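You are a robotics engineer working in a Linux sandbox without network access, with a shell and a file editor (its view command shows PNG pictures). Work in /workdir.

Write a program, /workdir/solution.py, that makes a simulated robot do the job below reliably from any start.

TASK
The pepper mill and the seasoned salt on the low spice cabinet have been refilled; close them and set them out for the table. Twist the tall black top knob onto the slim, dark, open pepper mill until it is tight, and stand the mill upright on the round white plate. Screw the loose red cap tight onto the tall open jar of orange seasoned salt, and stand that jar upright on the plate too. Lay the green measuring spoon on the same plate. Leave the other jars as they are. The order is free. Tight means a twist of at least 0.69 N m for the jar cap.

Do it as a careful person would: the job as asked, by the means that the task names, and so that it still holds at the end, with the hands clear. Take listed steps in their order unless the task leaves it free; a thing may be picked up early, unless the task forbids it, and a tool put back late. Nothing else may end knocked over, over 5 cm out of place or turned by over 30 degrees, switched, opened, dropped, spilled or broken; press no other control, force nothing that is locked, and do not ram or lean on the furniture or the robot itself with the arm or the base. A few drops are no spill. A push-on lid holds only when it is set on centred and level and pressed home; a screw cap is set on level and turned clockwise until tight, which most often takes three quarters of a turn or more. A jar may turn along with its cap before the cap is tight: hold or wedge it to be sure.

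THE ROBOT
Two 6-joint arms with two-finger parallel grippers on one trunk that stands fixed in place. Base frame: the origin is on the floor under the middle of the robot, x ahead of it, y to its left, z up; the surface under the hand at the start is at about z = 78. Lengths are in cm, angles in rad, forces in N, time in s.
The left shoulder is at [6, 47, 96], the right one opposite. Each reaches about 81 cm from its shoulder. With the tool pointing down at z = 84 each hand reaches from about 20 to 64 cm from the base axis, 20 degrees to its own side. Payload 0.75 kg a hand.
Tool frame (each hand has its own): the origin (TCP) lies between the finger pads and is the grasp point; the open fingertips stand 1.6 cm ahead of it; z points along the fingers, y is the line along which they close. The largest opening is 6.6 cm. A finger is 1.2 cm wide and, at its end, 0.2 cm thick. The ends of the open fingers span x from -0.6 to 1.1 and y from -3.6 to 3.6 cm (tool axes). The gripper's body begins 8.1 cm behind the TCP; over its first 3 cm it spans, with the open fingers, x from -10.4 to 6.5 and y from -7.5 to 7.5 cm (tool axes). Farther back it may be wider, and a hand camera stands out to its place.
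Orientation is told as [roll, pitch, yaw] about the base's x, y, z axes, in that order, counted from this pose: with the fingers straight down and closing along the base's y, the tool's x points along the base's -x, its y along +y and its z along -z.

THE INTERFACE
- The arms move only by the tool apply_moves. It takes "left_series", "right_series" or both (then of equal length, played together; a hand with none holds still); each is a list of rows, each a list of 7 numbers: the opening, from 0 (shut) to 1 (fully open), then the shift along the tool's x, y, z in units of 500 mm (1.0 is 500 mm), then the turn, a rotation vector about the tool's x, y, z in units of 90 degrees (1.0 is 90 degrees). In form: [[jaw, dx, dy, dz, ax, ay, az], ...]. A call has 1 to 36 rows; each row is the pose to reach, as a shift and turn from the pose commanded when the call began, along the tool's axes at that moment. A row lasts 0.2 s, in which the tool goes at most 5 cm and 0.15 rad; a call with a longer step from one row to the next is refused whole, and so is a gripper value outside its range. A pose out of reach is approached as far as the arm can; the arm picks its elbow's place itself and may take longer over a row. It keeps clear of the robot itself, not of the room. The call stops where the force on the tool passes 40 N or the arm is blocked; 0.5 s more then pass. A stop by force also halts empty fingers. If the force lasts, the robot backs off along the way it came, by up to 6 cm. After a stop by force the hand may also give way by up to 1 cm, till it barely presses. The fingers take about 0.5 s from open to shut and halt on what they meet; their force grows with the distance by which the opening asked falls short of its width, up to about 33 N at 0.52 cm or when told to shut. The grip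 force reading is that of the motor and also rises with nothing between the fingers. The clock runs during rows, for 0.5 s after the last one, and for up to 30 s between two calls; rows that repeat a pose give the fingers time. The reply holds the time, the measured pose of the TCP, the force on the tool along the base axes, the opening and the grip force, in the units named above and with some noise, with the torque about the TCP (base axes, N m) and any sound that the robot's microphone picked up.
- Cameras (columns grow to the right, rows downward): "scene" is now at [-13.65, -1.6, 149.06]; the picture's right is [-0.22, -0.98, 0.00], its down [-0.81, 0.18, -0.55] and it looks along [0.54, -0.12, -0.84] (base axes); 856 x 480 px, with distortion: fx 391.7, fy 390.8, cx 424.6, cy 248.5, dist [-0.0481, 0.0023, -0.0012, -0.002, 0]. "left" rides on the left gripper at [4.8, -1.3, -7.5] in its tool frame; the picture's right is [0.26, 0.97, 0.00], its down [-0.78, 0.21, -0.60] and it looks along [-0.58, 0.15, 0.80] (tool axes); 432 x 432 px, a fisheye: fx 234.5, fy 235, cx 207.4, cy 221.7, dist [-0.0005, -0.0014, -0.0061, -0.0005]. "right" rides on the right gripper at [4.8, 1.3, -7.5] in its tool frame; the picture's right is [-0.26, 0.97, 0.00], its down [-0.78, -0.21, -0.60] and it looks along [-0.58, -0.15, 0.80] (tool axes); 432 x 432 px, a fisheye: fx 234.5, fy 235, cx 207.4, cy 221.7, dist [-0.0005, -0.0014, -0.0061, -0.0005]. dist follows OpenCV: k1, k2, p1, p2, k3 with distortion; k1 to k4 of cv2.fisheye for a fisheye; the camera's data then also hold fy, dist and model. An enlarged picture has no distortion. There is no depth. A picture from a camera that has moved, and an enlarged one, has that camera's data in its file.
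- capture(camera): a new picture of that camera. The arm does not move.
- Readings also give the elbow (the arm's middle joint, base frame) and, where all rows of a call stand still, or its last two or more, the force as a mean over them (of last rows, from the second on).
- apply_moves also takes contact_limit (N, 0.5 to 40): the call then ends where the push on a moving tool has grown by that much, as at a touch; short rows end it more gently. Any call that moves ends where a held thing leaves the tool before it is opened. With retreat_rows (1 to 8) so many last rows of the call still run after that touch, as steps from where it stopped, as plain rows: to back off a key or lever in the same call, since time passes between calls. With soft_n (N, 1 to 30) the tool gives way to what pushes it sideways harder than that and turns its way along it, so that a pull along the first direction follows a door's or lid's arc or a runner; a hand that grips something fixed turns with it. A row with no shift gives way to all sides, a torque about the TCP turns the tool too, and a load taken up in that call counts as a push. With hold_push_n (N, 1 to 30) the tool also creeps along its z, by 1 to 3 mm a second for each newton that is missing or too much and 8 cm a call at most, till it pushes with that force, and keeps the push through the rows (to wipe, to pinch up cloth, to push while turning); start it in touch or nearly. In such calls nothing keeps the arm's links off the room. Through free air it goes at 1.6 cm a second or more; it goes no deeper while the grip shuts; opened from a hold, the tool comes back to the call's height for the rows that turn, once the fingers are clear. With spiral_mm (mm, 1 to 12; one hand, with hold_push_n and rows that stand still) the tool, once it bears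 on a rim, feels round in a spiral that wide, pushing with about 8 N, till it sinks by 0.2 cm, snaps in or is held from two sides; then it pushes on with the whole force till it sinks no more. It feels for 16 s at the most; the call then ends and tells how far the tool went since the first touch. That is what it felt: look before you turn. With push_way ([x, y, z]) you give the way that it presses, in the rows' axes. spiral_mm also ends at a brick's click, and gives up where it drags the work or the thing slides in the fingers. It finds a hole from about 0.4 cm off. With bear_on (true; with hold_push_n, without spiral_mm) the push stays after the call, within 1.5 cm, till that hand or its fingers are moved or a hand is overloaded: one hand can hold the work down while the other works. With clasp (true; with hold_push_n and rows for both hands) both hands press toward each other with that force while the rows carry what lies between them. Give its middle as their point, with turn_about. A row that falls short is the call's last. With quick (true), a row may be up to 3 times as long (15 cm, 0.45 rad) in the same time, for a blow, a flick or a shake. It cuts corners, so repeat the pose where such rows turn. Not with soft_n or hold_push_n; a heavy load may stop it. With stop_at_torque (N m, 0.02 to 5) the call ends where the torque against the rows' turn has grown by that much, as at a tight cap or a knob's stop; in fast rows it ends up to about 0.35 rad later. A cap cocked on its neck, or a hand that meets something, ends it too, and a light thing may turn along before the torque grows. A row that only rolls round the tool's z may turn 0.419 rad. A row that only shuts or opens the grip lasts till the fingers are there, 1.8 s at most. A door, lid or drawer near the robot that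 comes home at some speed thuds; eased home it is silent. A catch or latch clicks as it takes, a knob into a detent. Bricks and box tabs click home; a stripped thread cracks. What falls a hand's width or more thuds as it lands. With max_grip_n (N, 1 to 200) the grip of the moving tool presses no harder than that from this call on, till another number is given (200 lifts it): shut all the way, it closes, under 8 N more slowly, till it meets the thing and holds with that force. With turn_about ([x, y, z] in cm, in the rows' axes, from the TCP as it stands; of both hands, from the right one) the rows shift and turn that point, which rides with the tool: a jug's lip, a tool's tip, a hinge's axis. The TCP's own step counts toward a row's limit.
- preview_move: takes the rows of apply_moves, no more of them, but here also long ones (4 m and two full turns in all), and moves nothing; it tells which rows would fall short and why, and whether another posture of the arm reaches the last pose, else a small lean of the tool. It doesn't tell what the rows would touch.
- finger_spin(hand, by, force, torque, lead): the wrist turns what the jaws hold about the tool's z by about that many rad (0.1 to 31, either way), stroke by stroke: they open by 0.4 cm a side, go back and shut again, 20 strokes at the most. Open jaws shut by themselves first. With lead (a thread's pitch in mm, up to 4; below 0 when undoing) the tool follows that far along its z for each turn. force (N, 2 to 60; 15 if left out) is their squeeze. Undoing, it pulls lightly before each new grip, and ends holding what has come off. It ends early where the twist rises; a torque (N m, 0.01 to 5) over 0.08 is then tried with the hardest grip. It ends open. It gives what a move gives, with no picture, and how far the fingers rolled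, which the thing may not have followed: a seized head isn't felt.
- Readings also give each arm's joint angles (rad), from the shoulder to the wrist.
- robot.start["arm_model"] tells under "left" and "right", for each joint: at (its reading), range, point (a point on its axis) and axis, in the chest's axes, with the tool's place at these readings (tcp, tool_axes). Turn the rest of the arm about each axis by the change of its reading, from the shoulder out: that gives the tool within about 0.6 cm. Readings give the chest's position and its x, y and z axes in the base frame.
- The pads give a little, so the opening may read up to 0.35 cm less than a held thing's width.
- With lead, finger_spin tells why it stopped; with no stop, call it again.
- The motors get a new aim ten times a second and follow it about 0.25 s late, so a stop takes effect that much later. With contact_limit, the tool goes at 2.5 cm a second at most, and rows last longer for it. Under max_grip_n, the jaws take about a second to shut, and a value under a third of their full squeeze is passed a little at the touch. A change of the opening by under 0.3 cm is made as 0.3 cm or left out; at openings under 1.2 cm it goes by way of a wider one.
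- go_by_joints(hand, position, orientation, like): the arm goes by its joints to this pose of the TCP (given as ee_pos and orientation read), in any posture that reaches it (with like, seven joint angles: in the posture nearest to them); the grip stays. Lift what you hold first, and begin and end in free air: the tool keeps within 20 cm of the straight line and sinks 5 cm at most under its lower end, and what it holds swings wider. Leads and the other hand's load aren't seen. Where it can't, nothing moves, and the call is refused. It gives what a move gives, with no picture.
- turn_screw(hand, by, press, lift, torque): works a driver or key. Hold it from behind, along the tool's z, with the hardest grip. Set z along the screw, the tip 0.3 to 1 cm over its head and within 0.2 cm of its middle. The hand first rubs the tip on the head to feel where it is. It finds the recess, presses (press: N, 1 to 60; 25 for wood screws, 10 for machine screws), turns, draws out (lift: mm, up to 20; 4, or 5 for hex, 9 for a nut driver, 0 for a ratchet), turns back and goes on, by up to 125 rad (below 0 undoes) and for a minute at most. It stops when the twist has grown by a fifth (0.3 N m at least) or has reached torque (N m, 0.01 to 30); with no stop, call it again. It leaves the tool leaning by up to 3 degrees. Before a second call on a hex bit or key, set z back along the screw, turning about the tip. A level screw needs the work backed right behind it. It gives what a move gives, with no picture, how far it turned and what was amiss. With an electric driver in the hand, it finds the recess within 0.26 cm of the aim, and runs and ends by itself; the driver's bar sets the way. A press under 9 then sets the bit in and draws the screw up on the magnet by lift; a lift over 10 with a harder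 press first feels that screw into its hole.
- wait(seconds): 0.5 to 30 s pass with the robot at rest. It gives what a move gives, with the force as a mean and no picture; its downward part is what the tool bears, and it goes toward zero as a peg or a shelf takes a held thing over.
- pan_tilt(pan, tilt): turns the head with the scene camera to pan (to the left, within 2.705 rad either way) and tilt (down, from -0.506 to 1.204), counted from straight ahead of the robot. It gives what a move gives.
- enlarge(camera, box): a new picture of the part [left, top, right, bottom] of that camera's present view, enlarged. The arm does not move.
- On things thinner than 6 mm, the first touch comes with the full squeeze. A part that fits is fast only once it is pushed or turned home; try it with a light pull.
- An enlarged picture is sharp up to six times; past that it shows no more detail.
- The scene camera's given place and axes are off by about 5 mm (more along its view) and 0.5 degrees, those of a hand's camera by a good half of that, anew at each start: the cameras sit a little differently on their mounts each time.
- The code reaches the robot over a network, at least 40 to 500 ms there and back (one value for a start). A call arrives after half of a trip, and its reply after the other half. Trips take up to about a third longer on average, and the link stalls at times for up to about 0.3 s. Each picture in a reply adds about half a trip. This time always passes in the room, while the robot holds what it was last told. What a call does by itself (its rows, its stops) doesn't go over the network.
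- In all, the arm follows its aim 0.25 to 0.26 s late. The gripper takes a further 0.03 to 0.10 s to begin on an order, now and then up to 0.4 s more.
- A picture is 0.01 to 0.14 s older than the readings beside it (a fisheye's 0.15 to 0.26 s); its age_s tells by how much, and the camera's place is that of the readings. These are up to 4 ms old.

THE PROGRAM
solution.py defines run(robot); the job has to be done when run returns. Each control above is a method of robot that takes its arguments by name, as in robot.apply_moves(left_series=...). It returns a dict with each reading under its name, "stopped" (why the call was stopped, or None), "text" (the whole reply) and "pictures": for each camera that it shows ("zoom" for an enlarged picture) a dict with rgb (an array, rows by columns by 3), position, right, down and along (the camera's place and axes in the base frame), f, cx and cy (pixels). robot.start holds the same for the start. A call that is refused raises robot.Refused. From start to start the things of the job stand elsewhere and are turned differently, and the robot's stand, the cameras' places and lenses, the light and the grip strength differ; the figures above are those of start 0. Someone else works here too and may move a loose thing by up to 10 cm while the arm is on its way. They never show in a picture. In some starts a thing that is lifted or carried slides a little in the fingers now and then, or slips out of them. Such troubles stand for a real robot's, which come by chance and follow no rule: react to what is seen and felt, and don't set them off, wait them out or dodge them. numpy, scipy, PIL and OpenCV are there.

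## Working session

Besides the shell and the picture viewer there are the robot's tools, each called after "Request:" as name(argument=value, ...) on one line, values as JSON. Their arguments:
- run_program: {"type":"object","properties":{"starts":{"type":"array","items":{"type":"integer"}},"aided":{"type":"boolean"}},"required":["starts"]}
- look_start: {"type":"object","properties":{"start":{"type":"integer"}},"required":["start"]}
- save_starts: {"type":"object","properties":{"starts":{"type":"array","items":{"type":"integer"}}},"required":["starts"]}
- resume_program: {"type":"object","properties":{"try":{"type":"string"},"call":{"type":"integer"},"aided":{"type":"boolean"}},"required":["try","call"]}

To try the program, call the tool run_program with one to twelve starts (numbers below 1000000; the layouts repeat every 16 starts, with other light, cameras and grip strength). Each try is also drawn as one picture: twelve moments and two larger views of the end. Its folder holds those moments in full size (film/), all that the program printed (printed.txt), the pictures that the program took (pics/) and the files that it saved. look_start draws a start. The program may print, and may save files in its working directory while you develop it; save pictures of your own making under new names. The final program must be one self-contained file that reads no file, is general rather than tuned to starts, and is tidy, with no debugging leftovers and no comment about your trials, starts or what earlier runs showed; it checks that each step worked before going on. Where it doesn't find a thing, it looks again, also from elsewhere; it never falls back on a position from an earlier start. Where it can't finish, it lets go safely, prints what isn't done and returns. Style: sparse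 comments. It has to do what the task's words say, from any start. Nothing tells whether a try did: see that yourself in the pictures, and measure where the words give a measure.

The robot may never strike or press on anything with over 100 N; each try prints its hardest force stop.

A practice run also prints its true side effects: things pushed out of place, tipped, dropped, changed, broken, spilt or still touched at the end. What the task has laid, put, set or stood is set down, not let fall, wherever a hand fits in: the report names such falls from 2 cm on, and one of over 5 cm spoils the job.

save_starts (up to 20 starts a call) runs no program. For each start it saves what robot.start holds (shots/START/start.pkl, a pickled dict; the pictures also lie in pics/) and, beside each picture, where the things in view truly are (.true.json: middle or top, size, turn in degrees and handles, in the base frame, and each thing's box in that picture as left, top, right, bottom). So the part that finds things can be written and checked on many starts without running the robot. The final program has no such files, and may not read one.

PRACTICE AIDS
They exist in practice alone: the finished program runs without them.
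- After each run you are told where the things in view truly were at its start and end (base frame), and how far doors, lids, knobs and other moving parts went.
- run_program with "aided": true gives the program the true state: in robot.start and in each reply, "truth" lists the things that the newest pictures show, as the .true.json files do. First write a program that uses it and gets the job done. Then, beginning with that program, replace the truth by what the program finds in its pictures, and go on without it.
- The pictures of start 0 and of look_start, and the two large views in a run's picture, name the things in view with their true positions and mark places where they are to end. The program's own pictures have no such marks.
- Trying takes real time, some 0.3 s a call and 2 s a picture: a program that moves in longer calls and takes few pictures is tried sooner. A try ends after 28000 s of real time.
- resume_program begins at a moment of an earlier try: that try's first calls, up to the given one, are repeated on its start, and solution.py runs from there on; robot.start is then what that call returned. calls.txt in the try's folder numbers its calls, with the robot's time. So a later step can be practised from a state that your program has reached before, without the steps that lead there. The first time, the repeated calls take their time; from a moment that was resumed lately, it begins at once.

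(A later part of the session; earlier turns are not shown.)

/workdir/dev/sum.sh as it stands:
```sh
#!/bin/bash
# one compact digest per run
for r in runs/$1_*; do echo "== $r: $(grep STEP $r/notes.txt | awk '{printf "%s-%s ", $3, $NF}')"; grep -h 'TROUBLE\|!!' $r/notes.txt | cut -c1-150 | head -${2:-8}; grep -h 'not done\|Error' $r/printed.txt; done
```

Request:
run_program(starts=[20,21,22,23,24,25,26,27,28,29,30,31])

```text
start 20: the program ran to its end; ended at 586 s after 313 calls; force stops 0; side effects: none; picture: runs/021_start20/film.png
truly, at the start (base frame, cm): peppercorns jar middle [25.9, -10.2, 84.2], turned 71.0 degrees; dinner plate middle [51.0, -5.0, 79.2], turned -90.0 degrees; seasoned salt jar middle [40.2, 13.9, 86.4], turned 32.0 degrees; teaspoon measure middle [24.6, -24.9, 78.4], turned 100.0 degrees; jar cap middle [45.0, -27.0, 93.5], turned -72.0 degrees; spray cap middle [27.0, -39.0, 97.0], turned -75.0 degrees; jar cap middle [28.0, 12.0, 79.1], turned -90.0 degrees; jar cap middle [27.0, -3.0, 79.8], turned -90.0 degrees; meat tenderizer jar middle [45.0, -27.0, 86.1], turned -72.0 degrees; jar cap middle [43.0, -41.8, 97.0], turned -72.0 degrees; jar cap middle [53.0, -30.4, 94.5], turned -72.0 degrees; cooking spray can middle [27.0, -39.0, 88.0], turned -75.0 degrees; jar cap middle [30.0, -43.9, 89.5], turned -72.0 degrees; ranch mix box middle [62.1, -23.3, 103.3], turned -90.0 degrees; steak seasoning jar middle [43.0, -41.8, 87.9], turned -72.0 degrees; minced onion jar middle [53.0, -30.4, 86.6], turned -72.0 degrees
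truly, at the end (base frame, cm): peppercorns jar middle [52.4, -9.9, 84.8], turned 9.0 degrees; dinner plate middle [51.0, -5.0, 79.2], turned -90.0 degrees; seasoned salt jar middle [47.9, -2.1, 87.0], turned 2.0 degrees; teaspoon measure middle [50.8, -6.3, 79.0], turned -137.0 degrees; spray cap middle [27.0, -39.0, 97.0], turned -75.0 degrees; jar cap middle [30.0, -43.9, 89.5], turned -72.0 degrees; cooking spray can middle [27.0, -39.0, 88.0], turned -75.0 degrees; jar cap middle [43.0, -41.8, 97.0], turned -72.0 degrees; jar cap middle [45.0, -27.0, 93.5], turned -72.0 degrees; popcorn salt jar middle [30.0, -43.9, 84.1], turned -72.0 degrees; jar cap middle [33.0, -48.0, 85.7], turned -72.0 degrees; steak seasoning jar middle [43.0, -41.8, 87.9], turned -72.0 degrees; white pepper jar middle [33.0, -48.0, 82.1], turned -72.0 degrees; jar cap middle [53.0, -30.4, 94.5], turned -72.0 degrees; meat tenderizer jar middle [45.0, -27.0, 86.1], turned -72.0 degrees; jar cap middle [53.0, -45.9, 96.5], turned -72.0 degrees
truly, parts that move: wide spice cabinet drawer slides from 0 (shut) to 300 (open) mm: 0 at the start, 0 to 0 on the way, 0 at the end

start 21: the program ran to its end; ended at 749 s after 408 calls; force stops 0; side effects: none; picture: runs/021_start21/film.png
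truly, at the start (base frame, cm): peppercorns jar middle [33.5, -7.6, 84.2], turned 78.0 degrees; dinner plate middle [56.0, 0.0, 79.2], turned -90.0 degrees; seasoned salt jar middle [43.9, 20.8, 86.4], turned 95.0 degrees; teaspoon measure middle [40.0, -21.8, 78.4], turned -71.0 degrees; spray cap middle [32.0, -34.0, 97.0], turned -75.0 degrees; jar cap middle [50.0, -22.0, 93.5], turned -72.0 degrees; meat tenderizer jar middle [50.0, -22.0, 86.1], turned -72.0 degrees; cooking spray can middle [32.0, -34.0, 88.0], turned -75.0 degrees; jar cap middle [32.0, 2.0, 79.8], turned -90.0 degrees; jar cap middle [48.0, -36.8, 97.0], turned -72.0 degrees; jar cap middle [58.0, -25.4, 94.5], turned -72.0 degrees; jar cap middle [35.0, -38.9, 89.5], turned -72.0 degrees; jar cap middle [33.0, 17.0, 79.1], turned -90.0 degrees; steak seasoning jar middle [48.0, -36.8, 87.9], turned -72.0 degrees; popcorn salt jar middle [35.0, -38.9, 84.1], turned -72.0 degrees; minced onion jar middle [58.0, -25.4, 86.6], turned -72.0 degrees
truly, at the end (base frame, cm): peppercorns jar middle [59.8, -3.7, 84.8], turned 86.0 degrees; dinner plate middle [56.0, 0.0, 79.2], turned -90.0 degrees; seasoned salt jar middle [53.3, 3.2, 87.0], turned 51.0 degrees; teaspoon measure middle [54.7, -2.5, 79.3], turned 43.0 degrees; spray cap middle [32.0, -34.0, 97.0], turned -75.0 degrees; jar cap middle [35.0, -38.9, 89.5], turned -72.0 degrees; cooking spray can middle [32.0, -34.0, 88.0], turned -75.0 degrees; jar cap middle [48.0, -36.8, 97.0], turned -72.0 degrees; popcorn salt jar middle [35.0, -38.9, 84.1], turned -72.0 degrees; jar cap middle [38.0, -43.0, 85.7], turned -72.0 degrees; white pepper jar middle [38.0, -43.0, 82.1], turned -72.0 degrees; jar cap middle [50.0, -22.0, 93.5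], turned -72.0 degrees; steak seasoning jar middle [48.0, -36.8, 87.9], turned -72.0 degrees; jar cap middle [58.0, -40.9, 96.5], turned -72.0 degrees; meat tenderizer jar middle [50.0, -22.0, 86.1], turned -72.0 degrees; jar cap middle [58.0, -25.4, 94.5], turned -72.0 degrees
truly, parts that move: wide spice cabinet drawer slides from 0 (shut) to 300 (open) mm: 0 at the start, 0 to 0 on the way, 0 at the end

start 22: the program ran to its end; ended at 682 s after 407 calls; force stops 0; side effects: none; picture: runs/021_start22/film.png
truly, at the start (base frame, cm): peppercorns jar middle [28.8, -7.5, 84.2], turned 154.0 degrees; dinner plate middle [50.9, 11.8, 79.2], turned 5.0 degrees; seasoned salt jar middle [28.3, 8.9, 86.4], turned 127.0 degrees; teaspoon measure middle [38.1, -19.4, 78.4], turned -99.0 degrees; jar cap middle [45.0, -22.0, 93.5], turned -72.0 degrees; jar cap middle [28.0, 17.0, 79.1], turned -90.0 degrees; spray cap middle [27.0, -34.0, 97.0], turned -75.0 degrees; jar cap middle [27.0, 2.0, 79.8], turned -90.0 degrees; meat tenderizer jar middle [45.0, -22.0, 86.1], turned -72.0 degrees; jar cap middle [53.0, -25.4, 94.5], turned -72.0 degrees; cooking spray can middle [27.0, -34.0, 88.0], turned -75.0 degrees; celery salt jar middle [63.7, 5.0, 106.0], turned -45.0 degrees; jar cap middle [63.7, 5.0, 111.1], turned -45.0 degrees; jar cap middle [43.0, -36.8, 97.0], turned -72.0 degrees; onion salt jar middle [63.7, 10.1, 120.5], turned -52.0 degrees; bay leaves jar middle [63.7, -0.6, 106.0], turned -48.0 degrees
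truly, at the end (base frame, cm): peppercorns jar middle [50.9, 6.8, 84.8], turned 180.0 degrees; dinner plate middle [50.9, 11.8, 79.2], turned 5.0 degrees; seasoned salt jar middle [48.9, 15.3, 87.0], turned 155.0 degrees; teaspoon measure middle [50.5, 10.7, 79.0], turned 30.0 degrees; spray cap middle [27.0, -34.0, 97.0], turned -75.0 degrees; jar cap middle [30.0, -38.9, 89.5], turned -72.0 degrees; cooking spray can middle [27.0, -34.0, 88.0], turned -75.0 degrees; jar cap middle [43.0, -36.8, 97.0], turned -72.0 degrees; jar cap middle [33.0, -43.0, 85.7], turned -72.0 degrees; popcorn salt jar middle [30.0, -38.9, 84.1], turned -72.0 degrees; jar cap middle [45.0, -22.0, 93.5], turned -72.0 degrees; steak seasoning jar middle [43.0, -36.8, 87.9], turned -72.0 degrees; white pepper jar middle [33.0, -43.0, 82.1], turned -72.0 degrees; jar cap middle [53.0, -40.9, 96.5], turned -72.0 degrees; jar cap middle [48.9, 15.3, 94.6], turned 99.0 degrees; jar cap middle [53.0, -25.4, 94.5], turned -72.0 degrees
truly, parts that move: wide spice cabinet drawer slides from 0 (shut) to 300 (open) mm: 0 at the start, 0 to 0 on the way, 0 at the end
no free way for the right hand

start 23: the program ran to its end; ended at 693 s after 394 calls; force stops 0; side effects: none; picture: runs/021_start23/film.png
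truly, at the start (base frame, cm): peppercorns jar middle [32.8, -12.0, 84.2], turned 169.0 degrees; dinner plate middle [52.7, 2.6, 79.2], turned 87.0 degrees; seasoned salt jar middle [32.2, 3.6, 86.4], turned 72.0 degrees; teaspoon measure middle [28.5, -28.2, 78.4], turned -151.0 degrees; jar cap middle [45.0, -27.0, 93.5], turned -72.0 degrees; spray cap middle [27.0, -39.0, 97.0], turned -75.0 degrees; jar cap middle [53.0, -30.4, 94.5], turned -72.0 degrees; jar cap middle [43.0, -41.8, 97.0], turned -72.0 degrees; meat tenderizer jar middle [45.0, -27.0, 86.1], turned -72.0 degrees; ranch mix box middle [62.1, -23.3, 103.3], turned -90.0 degrees; gravy mix box middle [62.4, -27.8, 102.7], turned -90.0 degrees; minced onion jar middle [53.0, -30.4, 86.6], turned -72.0 degrees; jar cap middle [28.0, 12.0, 79.1], turned -90.0 degrees; steak seasoning jar middle [43.0, -41.8, 87.9], turned -72.0 degrees; cooking spray can middle [27.0, -39.0, 88.0], turned -75.0 degrees; jar cap middle [30.0, -43.9, 89.5], turned -72.0 degrees
truly, at the end (base frame, cm): peppercorns jar middle [56.1, -1.0, 84.8], turned 147.0 degrees; dinner plate middle [52.7, 2.6, 79.2], turned 87.0 degrees; seasoned salt jar middle [49.6, 5.4, 87.0], turned 86.0 degrees; teaspoon measure middle [52.8, 1.4, 79.0], turned -133.0 degrees; spray cap middle [27.0, -39.0, 97.0], turned -75.0 degrees; jar cap middle [30.0, -43.9, 89.5], turned -72.0 degrees; cooking spray can middle [27.0, -39.0, 88.0], turned -75.0 degrees; jar cap middle [43.0, -41.8, 97.0], turned -72.0 degrees; jar cap middle [45.0, -27.0, 93.5], turned -72.0 degrees; popcorn salt jar middle [30.0, -43.9, 84.1], turned -72.0 degrees; jar cap middle [33.0, -48.0, 85.7], turned -72.0 degrees; steak seasoning jar middle [43.0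, -41.8, 87.9], turned -72.0 degrees; white pepper jar middle [33.0, -48.0, 82.1], turned -72.0 degrees; jar cap middle [53.0, -30.4, 94.5], turned -72.0 degrees; meat tenderizer jar middle [45.0, -27.0, 86.1], turned -72.0 degrees; jar cap middle [53.0, -45.9, 96.5], turned -72.0 degrees
truly, parts that move: wide spice cabinet drawer slides from 0 (shut) to 300 (open) mm: 0 at the start, 0 to 0 on the way, 0 at the end

start 24: the program ran to its end; ended at 632 s after 345 calls; force stops 0; side effects: none; picture: runs/021_start24/film.png
truly, at the start (base frame, cm): peppercorns jar middle [33.6, -8.6, 84.2], turned -87.0 degrees; dinner plate middle [51.0, 0.0, 79.2], turned -90.0 degrees; seasoned salt jar middle [34.0, 10.0, 86.4], turned -90.0 degrees; teaspoon measure middle [27.8, -22.8, 78.4], turned 15.0 degrees; jar cap middle [45.0, -22.0, 93.5], turned -72.0 degrees; spray cap middle [27.0, -34.0, 97.0], turned -75.0 degrees; meat tenderizer jar middle [45.0, -22.0, 86.1], turned -72.0 degrees; jar cap middle [53.0, -25.4, 94.5], turned -72.0 degrees; jar cap middle [28.0, 17.0, 79.1], turned -90.0 degrees; jar cap middle [43.0, -36.8, 97.0], turned -72.0 degrees; cooking spray can middle [27.0, -34.0, 88.0], turned -75.0 degrees; jar cap middle [27.0, 2.0, 79.8], turned -90.0 degrees; ranch mix box middle [62.1, -18.3, 103.3], turned -90.0 degrees; jar cap middle [30.0, -38.9, 89.5], turned -72.0 degrees; minced onion jar middle [53.0, -25.4, 86.6], turned -72.0 degrees; garlic powder jar middle [63.7, -13.7, 105.6], turned -57.0 degrees
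truly, at the end (base frame, cm): peppercorns jar middle [55.0, -3.4, 84.8], turned -85.0 degrees; dinner plate middle [51.0, 0.0, 79.2], turned -90.0 degrees; seasoned salt jar middle [48.2, 2.9, 87.0], turned -105.0 degrees; teaspoon measure middle [51.2, -1.3, 79.0], turned -134.0 degrees; spray cap middle [27.0, -34.0, 97.0], turned -75.0 degrees; jar cap middle [30.0, -38.9, 89.5], turned -72.0 degrees; cooking spray can middle [27.0, -34.0, 88.0], turned -75.0 degrees; jar cap middle [43.0, -36.8, 97.0], turned -72.0 degrees; jar cap middle [33.0, -43.0, 85.7], turned -72.0 degrees; popcorn salt jar middle [30.0, -38.9, 84.1], turned -72.0 degrees; jar cap middle [45.0, -22.0, 93.5], turned -72.0 degrees; steak seasoning jar middle [43.0, -36.8, 87.9], turned -72.0 degrees; white pepper jar middle [33.0, -43.0, 82.1], turned -72.0 degrees; jar cap middle [53.0, -40.9, 96.5], turned -72.0 degrees; jar cap middle [53.0, -25.4, 94.5], turned -72.0 degrees; meat tenderizer jar middle [45.0, -22.0, 86.1], turned -72.0 degrees

start 25: the program ran to its end; ended at 681 s after 387 calls; force stops 0; side effects: none; picture: runs/021_start25/film.png
truly, at the start (base frame, cm): peppercorns jar middle [33.6, -12.0, 84.2], turned 63.0 degrees; dinner plate middle [51.0, -5.0, 79.2], turned -90.0 degrees; seasoned salt jar middle [29.2, 4.3, 86.4], turned -29.0 degrees; teaspoon measure middle [25.8, -12.7, 78.4], turned -70.0 degrees; jar cap middle [45.0, -27.0, 93.5], turned -72.0 degrees; spray cap middle [27.0, -39.0, 97.0], turned -75.0 degrees; jar cap middle [28.0, 12.0, 79.1], turned -90.0 degrees; meat tenderizer jar middle [45.0, -27.0, 86.1], turned -72.0 degrees; jar cap middle [53.0, -30.4, 94.5], turned -72.0 degrees; jar cap middle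 [27.0, -3.0, 79.8], turned -90.0 degrees; jar cap middle [43.0, -41.8, 97.0], turned -72.0 degrees; cooking spray can middle [27.0, -39.0, 88.0], turned -75.0 degrees; celery salt jar middle [63.7, 0.0, 106.0], turned -45.0 degrees; ranch mix box middle [62.1, -23.3, 103.3], turned -90.0 degrees; jar cap middle [63.7, -18.7, 110.3], turned -57.0 degrees; jar cap middle [63.7, 0.0, 111.1], turned -45.0 degrees
truly, at the end (base frame, cm): peppercorns jar middle [52.4, -9.7, 84.8], turned 28.0 degrees; dinner plate middle [51.0, -5.0, 79.2], turned -90.0 degrees; seasoned salt jar middle [48.4, -2.1, 87.0], turned -47.0 degrees; teaspoon measure middle [50.8, -6.1, 79.0], turned 43.0 degrees; spray cap middle [27.0, -39.0, 97.0], turned -75.0 degrees; jar cap middle [30.0, -43.9, 89.5], turned -72.0 degrees; cooking spray can middle [27.0, -39.0, 88.0], turned -75.0 degrees; jar cap middle [43.0, -41.8, 97.0], turned -72.0 degrees; jar cap middle [45.0, -27.0, 93.5], turned -72.0 degrees; popcorn salt jar middle [30.0, -43.9, 84.1], turned -72.0 degrees; jar cap middle [33.0, -48.0, 85.7], turned -72.0 degrees; steak seasoning jar middle [43.0, -41.8, 87.9], turned -72.0 degrees; white pepper jar middle [33.0, -48.0, 82.1], turned -72.0 degrees; jar cap middle [53.0, -30.4, 94.5], turned -72.0 degrees; meat tenderizer jar middle [45.0, -27.0, 86.1], turned -72.0 degrees; jar cap middle [53.0, -45.9, 96.5], turned -72.0 degrees
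truly, parts that move: wide spice cabinet drawer slides from 0 (shut) to 300 (open) mm: 0 at the start, 0 to 0 on the way, 0 at the end

start 26: the program ran to its end; ended at 652 s after 349 calls; force stops 0; side effects: none; picture: runs/021_start26/film.png
truly, at the start (base frame, cm): peppercorns jar middle [27.2, -6.5, 84.2], turned -29.0 degrees; dinner plate middle [51.0, 0.0, 79.2], turned -90.0 degrees; seasoned salt jar middle [38.9, 18.1, 86.4], turned -93.0 degrees; teaspoon measure middle [32.5, -18.7, 78.4], turned -102.0 degrees; jar cap middle [45.0, -22.0, 93.5], turned -72.0 degrees; jar cap middle [28.0, 17.0, 79.1], turned -90.0 degrees; spray cap middle [27.0, -34.0, 97.0], turned -75.0 degrees; jar cap middle [27.0, 2.0, 79.8], turned -90.0 degrees; meat tenderizer jar middle [45.0, -22.0, 86.1], turned -72.0 degrees; cooking spray can middle [27.0, -34.0, 88.0], turned -75.0 degrees; jar cap middle [53.0, -25.4, 94.5], turned -72.0 degrees; celery salt jar middle [63.7, 5.0, 106.0], turned -45.0 degrees; jar cap middle [63.7, 5.0, 111.1], turned -45.0 degrees; jar cap middle [43.0, -36.8, 97.0], turned -72.0 degrees; jar cap middle [30.0, -38.9, 89.5], turned -72.0 degrees; bay leaves jar middle [63.7, -0.6, 106.0], turned -48.0 degrees
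truly, at the end (base frame, cm): peppercorns jar middle [54.5, -3.6, 84.8], turned 19.0 degrees; dinner plate middle [51.0, 0.0, 79.2], turned -90.0 degrees; seasoned salt jar middle [48.2, 2.8, 87.0], turned -93.0 degrees; teaspoon measure middle [51.0, -1.2, 79.0], turned 46.0 degrees; spray cap middle [27.0, -34.0, 97.0], turned -75.0 degrees; jar cap middle [30.0, -38.9, 89.5], turned -72.0 degrees; cooking spray can middle [27.0, -34.0, 88.0], turned -75.0 degrees; jar cap middle [43.0, -36.8, 97.0], turned -72.0 degrees; jar cap middle [33.0, -43.0, 85.7], turned -72.0 degrees; popcorn salt jar middle [30.0, -38.9, 84.1], turned -72.0 degrees; jar cap middle [45.0, -22.0, 93.5], turned -72.0 degrees; steak seasoning jar middle [43.0, -36.8, 87.9], turned -72.0 degrees; white pepper jar middle [33.0, -43.0, 82.1], turned -72.0 degrees; jar cap middle [53.0, -40.9, 96.5], turned -72.0 degrees; jar cap middle [53.0, -25.4, 94.5], turned -72.0 degrees; meat tenderizer jar middle [45.0, -22.0, 86.1], turned -72.0 degrees
truly, parts that move: wide spice cabinet drawer slides from 0 (shut) to 300 (open) mm: 0 at the start, 0 to 0 on the way, 0 at the end

start 27: the program ran to its end; ended at 749 s after 387 calls; force stops 0; side effects: none; picture: runs/021_start27/film.png
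truly, at the start (base frame, cm): peppercorns jar middle [23.5, -3.7, 84.2], turned 98.0 degrees; dinner plate middle [51.0, 0.0, 79.2], turned -90.0 degrees; seasoned salt jar middle [34.0, 10.0, 86.4], turned -90.0 degrees; teaspoon measure middle [24.9, -15.0, 78.3], turned -10.0 degrees; jar cap middle [45.0, -22.0, 93.5], turned -72.0 degrees; jar cap middle [28.0, 17.0, 79.1], turned -90.0 degrees; jar cap middle [27.0, 2.0, 79.8], turned -90.0 degrees; spray cap middle [27.0, -34.0, 97.0], turned -75.0 degrees; meat tenderizer jar middle [45.0, -22.0, 86.1], turned -72.0 degrees; jar cap middle [53.0, -25.4, 94.5], turned -72.0 degrees; cooking spray can middle [27.0, -34.0, 88.0], turned -75.0 degrees; jar cap middle [43.0, -36.8, 97.0], turned -72.0 degrees; celery salt jar middle [63.7, 5.0, 106.0], turned -45.0 degrees; jar cap middle [30.0, -38.9, 89.5], turned -72.0 degrees; jar cap middle [63.7, 5.0, 111.1], turned -45.0 degrees; ranch mix box middle [62.1, -18.4, 103.3], turned -90.0 degrees
truly, at the end (base frame, cm): peppercorns jar middle [52.9, -5.0, 84.8], turned 123.0 degrees; dinner plate middle [51.0, 0.0, 79.2], turned -90.0 degrees; seasoned salt jar middle [48.0, 2.9, 87.0], turned -104.0 degrees; teaspoon measure middle [51.1, -1.3, 79.0], turned -133.0 degrees; spray cap middle [27.0, -34.0, 97.0], turned -75.0 degrees; jar cap middle [30.0, -38.9, 89.5], turned -72.0 degrees; cooking spray can middle [27.0, -34.0, 88.0], turned -75.0 degrees; jar cap middle [43.0, -36.8, 97.0], turned -72.0 degrees; jar cap middle [33.0, -43.0, 85.7], turned -72.0 degrees; popcorn salt jar middle [30.0, -38.9, 84.1], turned -72.0 degrees; jar cap middle [45.0, -22.0, 93.5], turned -72.0 degrees; steak seasoning jar middle [43.0, -36.8, 87.9], turned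 -72.0 degrees; white pepper jar middle [33.0, -43.0, 82.1], turned -72.0 degrees; jar cap middle [53.0, -40.9, 96.5], turned -72.0 degrees; jar cap middle [53.0, -25.4, 94.5], turned -72.0 degrees; meat tenderizer jar middle [45.0, -22.0, 86.1], turned -72.0 degrees
truly, parts that move: wide spice cabinet drawer slides from 0 (shut) to 300 (open) mm: 0 at the start, 0 to 0 on the way, 0 at the end

start 28: the program ran to its end; ended at 549 s after 323 calls; force stops 0; side effects: none; picture: runs/021_start28/film.png
truly, at the start (base frame, cm): peppercorns jar middle [28.7, -10.8, 84.2], turned 31.0 degrees; dinner plate middle [51.0, -5.0, 79.2], turned -90.0 degrees; seasoned salt jar middle [36.1, 14.1, 86.4], turned -64.0 degrees; teaspoon measure middle [25.2, -21.9, 78.3], turned 22.0 degrees; jar cap middle [28.0, 12.0, 79.1], turned -90.0 degrees; jar cap middle [27.0, -3.0, 79.8], turned -90.0 degrees; jar cap middle [45.0, -27.0, 93.5], turned -72.0 degrees; spray cap middle [27.0, -39.0, 97.0], turned -75.0 degrees; meat tenderizer jar middle [45.0, -27.0, 86.1], turned -72.0 degrees; celery salt jar middle [63.7, 0.0, 106.0], turned -45.0 degrees; jar cap middle [63.7, 0.0, 111.1], turned -45.0 degrees; jar cap middle [53.0, -30.4, 94.5], turned -72.0 degrees; jar cap middle [63.7, -5.6, 111.0], turned -48.0 degrees; bay leaves jar middle [63.7, -5.6, 106.0], turned -48.0 degrees; onion salt jar middle [63.7, 5.1, 120.5], turned -52.0 degrees; cooking spray can middle [27.0, -39.0, 88.0], turned -75.0 degrees
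truly, at the end (base frame, cm): peppercorns jar middle [54.3, -7.9, 84.8], turned -58.0 degrees; dinner plate middle [51.0, -5.0, 79.2], turned -90.0 degrees; seasoned salt jar middle [47.8, -2.4, 87.0], turned -81.0 degrees; teaspoon measure middle [51.1, -6.2, 79.0], turned 54.0 degrees; spray cap middle [27.0, -39.0, 97.0], turned -75.0 degrees; jar cap middle [30.0, -43.9, 89.5], turned -72.0 degrees; cooking spray can middle [27.0, -39.0, 88.0], turned -75.0 degrees; jar cap middle [43.0, -41.8, 97.0], turned -72.0 degrees; jar cap middle [45.0, -27.0, 93.5], turned -72.0 degrees; popcorn salt jar middle [30.0, -43.9, 84.1], turned -72.0 degrees; jar cap middle [33.0, -48.0, 85.7], turned -72.0 degrees; steak seasoning jar middle [43.0, -41.8, 87.9], turned -72.0 degrees; jar cap middle [53.0, -30.4, 94.5], turned -72.0 degrees; meat tenderizer jar middle [45.0, -27.0, 86.1], turned -72.0 degrees; jar cap middle [53.0, -45.9, 96.5], turned -72.0 degrees; minced onion jar middle [53.0, -30.4, 86.6], turned -72.0 degrees
truly, parts that move: wide spice cabinet drawer slides from 0 (shut) to 300 (open) mm: 0 at the start, 0 to 0 on the way, 0 at the end

start 29: the program ran to its end; ended at 703 s after 354 calls; force stops 0; side effects: none; picture: runs/021_start29/film.png
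truly, at the start (base frame, cm): peppercorns jar middle [34.1, -1.2, 84.2], turned 102.0 degrees; dinner plate middle [51.0, 0.0, 79.2], turned -90.0 degrees; seasoned salt jar middle [37.9, 20.1, 86.4], turned 167.0 degrees; teaspoon measure middle [34.6, -21.9, 78.4], turned 17.0 degrees; jar cap middle [45.0, -22.0, 93.5], turned -72.0 degrees; spray cap middle [27.0, -34.0, 97.0], turned -75.0 degrees; meat tenderizer jar middle [45.0, -22.0, 86.1], turned -72.0 degrees; jar cap middle [53.0, -25.4, 94.5], turned -72.0 degrees; jar cap middle [43.0, -36.8, 97.0], turned -72.0 degrees; cooking spray can middle [27.0, -34.0, 88.0], turned -75.0 degrees; jar cap middle [27.0, 2.0, 79.8], turned -90.0 degrees; ranch mix box middle [62.1, -18.4, 103.3], turned -90.0 degrees; jar cap middle [28.0, 17.0, 79.1], turned -90.0 degrees; jar cap middle [30.0, -38.9, 89.5], turned -72.0 degrees; minced onion jar middle [53.0, -25.4, 86.6], turned -72.0 degrees; garlic powder jar middle [63.7, -13.8, 105.6], turned -57.0 degrees
truly, at the end (base frame, cm): peppercorns jar middle [54.5, -3.4, 84.8], turned 87.0 degrees; dinner plate middle [51.0, 0.0, 79.2], turned -90.0 degrees; seasoned salt jar middle [47.9, 2.9, 87.0], turned 154.0 degrees; teaspoon measure middle [51.1, -1.2, 79.0], turned 46.0 degrees; spray cap middle [27.0, -34.0, 97.0], turned -75.0 degrees; jar cap middle [30.0, -38.9, 89.5], turned -72.0 degrees; cooking spray can middle [27.0, -34.0, 88.0], turned -75.0 degrees; jar cap middle [43.0, -36.8, 97.0], turned -72.0 degrees; jar cap middle [33.0, -43.0, 85.7], turned -72.0 degrees; popcorn salt jar middle [30.0, -38.9, 84.1], turned -72.0 degrees; jar cap middle [45.0, -22.0, 93.5], turned -72.0 degrees; steak seasoning jar middle [43.0, -36.8, 87.9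], turned -72.0 degrees; white pepper jar middle [33.0, -43.0, 82.1], turned -72.0 degrees; jar cap middle [53.0, -40.9, 96.5], turned -72.0 degrees; jar cap middle [53.0, -25.4, 94.5], turned -72.0 degrees; meat tenderizer jar middle [45.0, -22.0, 86.1], turned -72.0 degrees

start 30: the program ran to its end; ended at 595 s after 323 calls; force stops 0; side effects: none; picture: runs/021_start30/film.png
truly, at the start (base frame, cm): peppercorns jar middle [29.8, -4.1, 84.2], turned 58.0 degrees; dinner plate middle [51.0, 0.0, 79.2], turned -90.0 degrees; seasoned salt jar middle [36.0, 18.3, 86.4], turned -160.0 degrees; teaspoon measure middle [27.0, -18.5, 78.4], turned -36.0 degrees; jar cap middle [45.0, -22.0, 93.5], turned -72.0 degrees; jar cap middle [27.0, 2.0, 79.8], turned -90.0 degrees; jar cap middle [28.0, 17.0, 79.1], turned -90.0 degrees; spray cap middle [27.0, -34.0, 97.0], turned -75.0 degrees; meat tenderizer jar middle [45.0, -22.0, 86.1], turned -72.0 degrees; jar cap middle [53.0, -25.4, 94.5], turned -72.0 degrees; cooking spray can middle [27.0, -34.0, 88.0], turned -75.0 degrees; celery salt jar middle [63.7, 5.0, 106.0], turned -45.0 degrees; jar cap middle [63.7, 5.0, 111.1], turned -45.0 degrees; jar cap middle [43.0, -36.8, 97.0], turned -72.0 degrees; onion salt jar middle [63.7, 10.1, 120.5], turned -52.0 degrees; jar cap middle [30.0, -38.9, 89.5], turned -72.0 degrees
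truly, at the end (base frame, cm): peppercorns jar middle [53.8, -3.4, 84.8], turned 2.0 degrees; dinner plate middle [51.0, 0.0, 79.2], turned -90.0 degrees; seasoned salt jar middle [48.1, 2.7, 87.0], turned -166.0 degrees; teaspoon measure middle [51.1, -1.2, 79.0], turned 46.0 degrees; spray cap middle [27.0, -34.0, 97.0], turned -75.0 degrees; jar cap middle [30.0, -38.9, 89.5], turned -72.0 degrees; cooking spray can middle [27.0, -34.0, 88.0], turned -75.0 degrees; jar cap middle [43.0, -36.8, 97.0], turned -72.0 degrees; jar cap middle [33.0, -43.0, 85.7], turned -72.0 degrees; popcorn salt jar middle [30.0, -38.9, 84.1], turned -72.0 degrees; jar cap middle [45.0, -22.0, 93.5], turned -72.0 degrees; steak seasoning jar middle [43.0, -36.8, 87.9], turned -72.0 degrees; white pepper jar middle [33.0, -43.0, 82.1], turned -72.0 degrees; jar cap middle [53.0, -40.9, 96.5], turned -72.0 degrees; jar cap middle [53.0, -25.4, 94.5], turned -72.0 degrees; meat tenderizer jar middle [45.0, -22.0, 86.1], turned -72.0 degrees

start 31: the program ran to its end; ended at 910 s after 424 calls; force stops 0; side effects: none; picture: runs/021_start31/film.png
truly, at the start (base frame, cm): peppercorns jar middle [38.6, 7.6, 84.2], turned -20.0 degrees; dinner plate middle [56.0, 0.0, 79.2], turned -90.0 degrees; seasoned salt jar middle [31.8, 8.2, 86.4], turned 98.0 degrees; teaspoon measure middle [31.7, -20.8, 78.4], turned -99.0 degrees; jar cap middle [50.0, -22.0, 93.5], turned -72.0 degrees; spray cap middle [32.0, -34.0, 97.0], turned -75.0 degrees; meat tenderizer jar middle [50.0, -22.0, 86.1], turned -72.0 degrees; jar cap middle [33.0, 17.0, 79.1], turned -90.0 degrees; jar cap middle [32.0, 2.0, 79.8], turned -90.0 degrees; cooking spray can middle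 [32.0, -34.0, 88.0], turned -75.0 degrees; jar cap middle [48.0, -36.8, 97.0], turned -72.0 degrees; jar cap middle [58.0, -25.4, 94.5], turned -72.0 degrees; jar cap middle [35.0, -38.9, 89.5], turned -72.0 degrees; steak seasoning jar middle [48.0, -36.8, 87.9], turned -72.0 degrees; minced onion jar middle [58.0, -25.4, 86.6], turned -72.0 degrees; popcorn salt jar middle [35.0, -38.9, 84.1], turned -72.0 degrees
truly, at the end (base frame, cm): peppercorns jar middle [59.5, -3.4, 84.8], turned 94.0 degrees; dinner plate middle [56.0, 0.0, 79.2], turned -90.0 degrees; seasoned salt jar middle [53.2, 2.9, 87.0], turned 113.0 degrees; teaspoon measure middle [54.6, -2.4, 79.3], turned 43.0 degrees; spray cap middle [32.0, -34.0, 97.0], turned -75.0 degrees; jar cap middle [35.0, -38.9, 89.5], turned -72.0 degrees; cooking spray can middle [32.0, -34.0, 88.0], turned -75.0 degrees; jar cap middle [48.0, -36.8, 97.0], turned -72.0 degrees; popcorn salt jar middle [35.0, -38.9, 84.1], turned -72.0 degrees; jar cap middle [38.0, -43.0, 85.7], turned -72.0 degrees; white pepper jar middle [38.0, -43.0, 82.1], turned -72.0 degrees; jar cap middle [50.0, -22.0, 93.5], turned -72.0 degrees; steak seasoning jar middle [48.0, -36.8, 87.9], turned -72.0 degrees; jar cap middle [58.0, -40.9, 96.5], turned -72.0 degrees; meat tenderizer jar middle [50.0, -22.0, 86.1], turned -72.0 degrees; jar cap middle [58.0, -25.4, 94.5], turned -72.0 degrees
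truly, parts that move: wide spice cabinet drawer slides from 0 (shut) to 300 (open) mm: 0 at the start, 0 to 0 on the way, 0 at the end
the pepper mill has moved
```

```bash
cd /workdir; dev/sum.sh 021; grep -h '^  ->.*True\|^  ->.*False' runs/021_*/notes.txt | cut -c1-140
```

```text
== runs/021_start20: lay-spoon close-jar close-mill tighten-mill stand-mill tighten-jar stand-jar 
== runs/021_start21: close-jar close-mill tighten-mill move-jar tighten-jar move-spoon lay-spoon stand-mill stand-jar 
== runs/021_start22: move-jar close-jar close-mill tighten-mill tighten-jar move-spoon lay-spoon stand-mill stand-jar 
TROUBLE 523.9 no free way for the right hand
== runs/021_start23: close-jar close-mill tighten-jar move-spoon lay-spoon stand-jar tighten-mill stand-mill 
== runs/021_start24: close-jar close-mill tighten-mill tighten-jar move-spoon lay-spoon stand-mill stand-jar 
== runs/021_start25: lay-spoon close-mill move-jar close-jar tighten-jar stand-jar tighten-mill stand-mill 
== runs/021_start26: lay-spoon close-jar close-mill tighten-mill stand-mill tighten-jar stand-jar 
== runs/021_start27: lay-spoon close-jar close-mill tighten-jar stand-jar move-mill tighten-mill stand-mill 
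== runs/021_start28: lay-spoon close-jar close-mill tighten-mill stand-mill tighten-jar stand-jar 
== runs/021_start29: close-jar close-mill tighten-mill tighten-jar move-spoon lay-spoon stand-mill stand-jar 
== runs/021_start30: lay-spoon close-jar close-mill tighten-mill stand-mill tighten-jar stand-jar 
== runs/021_start31: lay-spoon move-cap close-jar tighten-jar stand-jar move-mill close-mill tighten-mill move-mill stand-mill 
TROUBLE 509.2 the pepper mill has moved
  -> True 286 [0.2  0.25 0.23 0.31 0.31 0.33 0.31 0.37 0.41 0.5  0.49 0.58] 
  -> True 262 [0.02 0.01 0.04 0.06 0.07 0.02 0.04 0.4  0.6  0.68 0.87 1.01] 
  -> True 278 [0.14 0.2  0.24 0.25 0.28 0.28 0.35 0.4  0.39 0.43 0.55 0.65] 
  -> True 267 [0.09 0.09 0.09 0.1  0.05 0.31 0.48 0.59 0.76 0.81 0.89 1.02] 
  -> True 280 [-0.01  0.15  0.18  0.21  0.25  0.32  0.29  0.34  0.4   0.56  0.58  0.79] 
  -> True 264 [0.06 0.11 0.12 0.01 0.19 0.29 0.42 0.54 0.75 0.88 0.91 1.  ] 
  -> True 265 [0.07 0.06 0.08 0.08 0.07 0.07 0.34 0.53 0.66 0.83 0.95 1.09] 
  -> True 285 [0.17 0.19 0.25 0.29 0.36 0.35 0.36 0.47 0.58 0.52 0.24 0.31] 
  -> True 290 [0.21 0.18 0.33 0.28 0.28 0.31 0.5  0.55 0.6  0.65 0.45 0.29] 
  -> True 265 [0.06 0.03 0.02 0.06 0.08 0.07 0.46 0.58 0.71 0.8  0.98 1.08] 
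  -> True 268 [0.05 0.03 0.06 0.06 0.07 0.35 0.47 0.61 0.78 0.88 0.94 1.04] 
  -> True 294 [0.15 0.21 0.27 0.33 0.33 0.32 0.36 0.57 0.53 0.25 0.38 0.34] 
  -> True 287 [0.23 0.21 0.3  0.33 0.36 0.38 0.38 0.56 0.49 0.49 0.35 0.34] 
  -> True 265 [ 0.02  0.02  0.02  0.06 -0.   -0.    0.42  0.54  0.72  0.84  1.    1.08] 
  -> True 278 [ 0.08  0.04  0.05  0.05 -0.01  0.04  0.04  0.1   0.62  0.75  0.89  1.04] 
  -> True 299 [0.02 0.13 0.26 0.19 0.29 0.26 0.41 0.41 0.38 0.54 0.59 0.86] 
  -> True 287 [0.03 0.08 0.29 0.25 0.3  0.41 0.32 0.48 0.51 0.52 0.5  0.25] 
  -> True 265 [0.09 0.05 0.04 0.02 0.01 0.03 0.37 0.56 0.68 0.83 0.93 1.05] 
  -> True 292 [0.22 0.19 0.28 0.3  0.31 0.34 0.7  0.7  0.66 0.64 0.62 0.35] 
  -> True 265 [0.04 0.13 0.1  0.04 0.01 0.23 0.46 0.65 0.66 0.77 0.9  1.03] 
  -> True 283 [0.18 0.24 0.27 0.27 0.33 0.36 0.38 0.33 0.38 0.45 0.53 0.55] 
  -> True 270 [0.03 0.06 0.04 0.02 0.38 0.53 0.66 0.8  0.91 0.73 0.92 1.02] 
  -> True 271 [0.06 0.06 0.05 0.04 0.36 0.52 0.72 0.82 0.64 0.81 0.97 1.04] 
  -> True 296 [0.22 0.31 0.29 0.22 0.34 0.4  0.35 0.52 0.72 0.72 0.67 0.61] 
```

View /workdir/runs/021_start31/film.png

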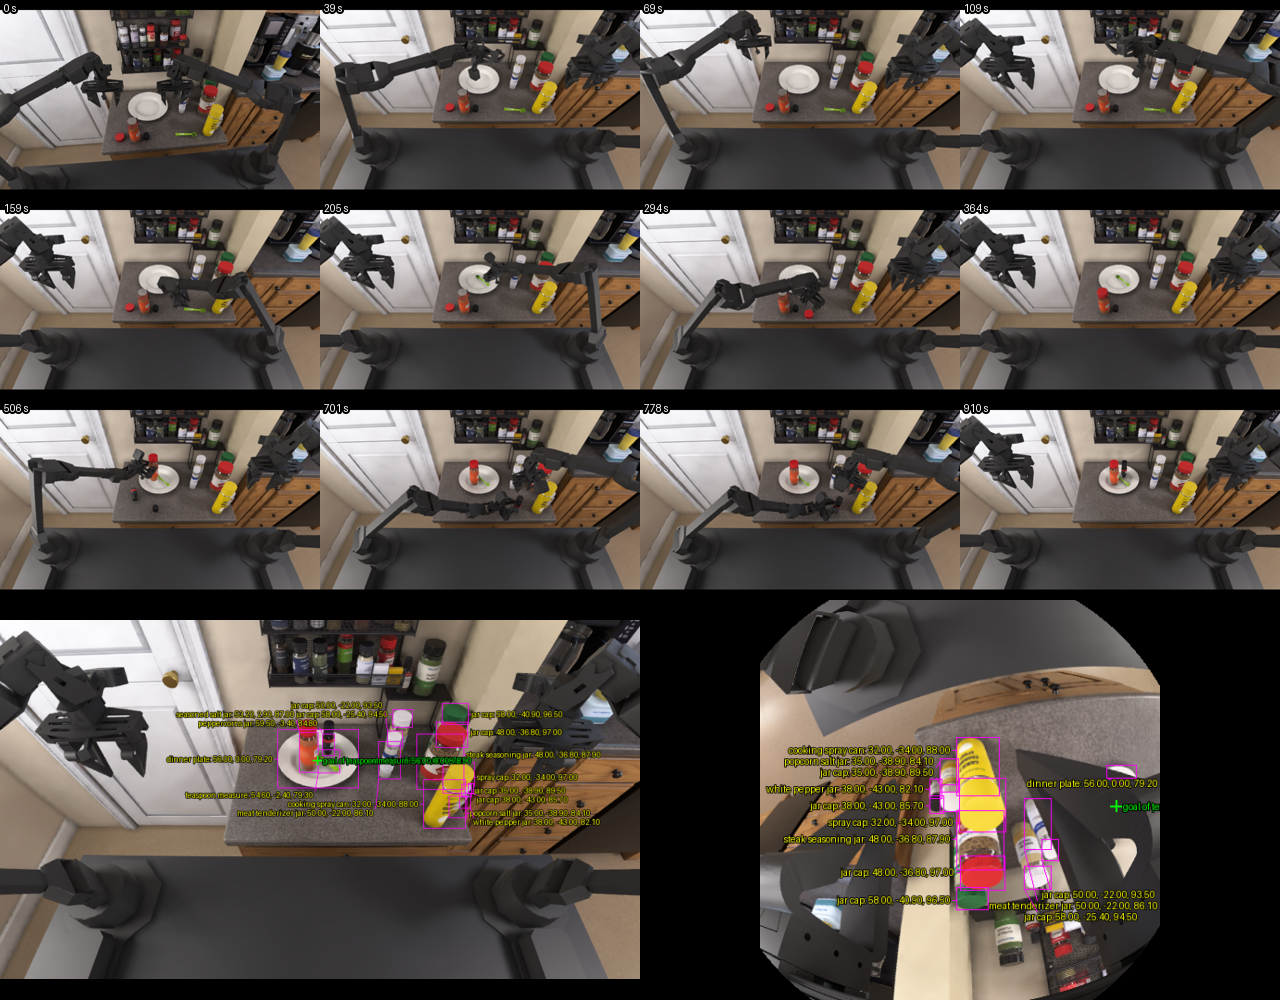

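```bash
cd /workdir && grep -n -B12 -A14 'TROUBLE' runs/021_start31/notes.txt | cut -c1-200; echo; grep -n -B10 -A14 'TROUBLE' runs/021_start22/notes.txt | cut -c1-200; cat dev/t44.py
```

```text
50-grasp salt jar right pitch 10 miss [ 0.02  0.01 -0.06] width 5.5 
51-  top [ 0.01 -0.09  0.  ] 0.83 30
52-stroke 4.94 30.8 idle 0.04 
53-  -> True 271 [0.06 0.06 0.05 0.04 0.36 0.52 0.72 0.82 0.64 0.81 0.97 1.04] 
54-  refit pepper mill [43.75 16.75 79.87] moved [0. 0. 0.] 0.00 0
55-  search pepper mill [ 44.49 -35.15  78.  ] [0. 0. 1.] 0.11 0.20 36
56-STEP 473.9 stand salt jar
57-  refit salt jar [32.26  8.67 78.  ] moved [ 0.23 -0.23  0.  ] 0.87 48
58-grasp salt jar left pitch 15 miss [-0.01 -0.07 -0.  ] width 5.44 
59-  grip salt jar [10.73 -0.01  3.39] change [ 0.14  0.01 -0.05] turn [ 0. -0. -0.] 0.84 81
60-  refit pepper mill [44.26 17.38 79.91] moved [0.51 0.63 0.04] 0.05 36
61-  search pepper mill [ 44.66 -33.61  78.  ] [ 0. -0.  1.] 0.20 0.20 25
62:TROUBLE 509.2 the pepper mill has moved
63-  refit pepper mill [44.69 17.02 79.91] moved [0.94 0.27 0.04] 0.07 36
64-  search pepper mill [43.81 16.05 78.  ] [0. 0. 1.] 0.15 0.15 36
65-  refit pepper mill [43.64 17.6  79.89] moved [-0.1   0.84  0.02] 0.03 64
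66-  search pepper mill [43.69 16.04 78.  ] [0. 0. 1.] 0.17 0.15 48
67-  search pepper mill [38.01 14.99 79.91] [ 0.98  0.2  -0.  ] 0.65 0.74 34
68-  grip salt jar [10.76 -0.03  3.42] change [ 0.03 -0.02  0.02] turn [ 0. -0. -0.] 0.82 83
69-put salt jar [53.46  4.   78.57] miss [-0.07 -0.29 -0.09] 
70-  -> 
71-make way ('pepper mill', 'left', array([ 32., -20.,  78.])) 0.6 from 42.0
72-STEP 546.6 move pepper mill
73-grasp pepper mill left pitch 74 miss [-0.02  0.1   0.02] width 3.57 
74-  grip pepper mill [ 6.72 -0.    2.15] change [ 0.21  0.01 -0.28] turn [ 0.  0. -0.] 0.71 54
75-put pepper mill [ 32. -20.  78.] miss [-0.12 -0.07 -0.12] 
76-  -> 

47-STEP 385.1 tighten salt jar
48-  refit salt jar [34.95 22.03 78.  ] moved [0.12 0.36 0.  ] 0.62 48
49-grasp salt jar right pitch 10 miss [-0.02  0.02 -0.05] width 5.42 
50-  top [-0.12 -0.31 -0.05] 0.79 29
51-stroke 4.87 32.5 idle 0.00 
52-  -> True 264 [0.06 0.11 0.12 0.01 0.19 0.29 0.42 0.54 0.75 0.88 0.91 1.  ] 
53-  refit salt jar [34.88 21.71 78.  ] moved [-0.07 -0.32  0.  ] 0.78 50
54-make way ('spoon', 'right', array([35.,  4., 78.])) 13.4 from 42.0
55-STEP 502.0 move spoon
56-grasp spoon right pitch 52 miss [0.17 0.08 0.15] width 1.03 
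57:TROUBLE 523.9 no free way for the right hand
58-  grip spoon [2.08 0.1  0.96] change [ 0.39  0.1  -0.63] turn [-0.  0. -0.] 0.65 64
59-put spoon [32. 10. 78.] miss [0.22 0.11 0.33] 
60-  -> 
61-  refit spoon [32.35 10.19 78.  ] moved [0.35 0.19 0.  ] 0.89 48
62-STEP 559.1 lay spoon
63-grasp spoon left pitch 62 miss [ 0.04  0.01 -0.02] width 1.03 
64-  grip spoon [ 1.5  -0.03  1.5 ] change [-0.06 -0.03 -0.08] turn [-0. -0. -0.] 0.86 60
65-put spoon [50.21 10.59 78.59] miss [ 0.07 -0.02  0.13] 
66-  -> 
67-STEP 595.0 stand pepper mill
68-grasp pepper mill left pitch 60 miss [0.01 0.08 0.04] width 3.48 
69-  grip pepper mill [4.65 0.04 5.55] change [ 1.25  0.04 -0.93] turn [ 0. -0. -0.] 0.25 66
70-put pepper mill [50.68  6.66 78.57] miss [ 0.69 -0.63  2.1 ] 
71-  -> 
exec(open('dev/common.py').read())
L=loadrun(sys.argv[1]); t0,t1=float(sys.argv[2]),float(sys.argv[3]); ims=[]
for l in L:
    if t0<=l['t']<=t1:
        print(l['tag'],l['t'],{s:(np.round(p,1),round(bearing(R[:,2]-R[:,0])/DEG),round(np.arcsin(-R[2,2])/DEG)) for s,(p,R) in l['tools'].items()}, l['poses']['spoon'] and (l['poses']['spoon'][0],round(bearing(l['poses']['spoon'][1][:,0])/DEG)))
        im=l['view'].rgb; ims.append(cv2.resize(im,None,fx=432/im.shape[0],fy=432/im.shape[0]))
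save(montage(ims,3))
```

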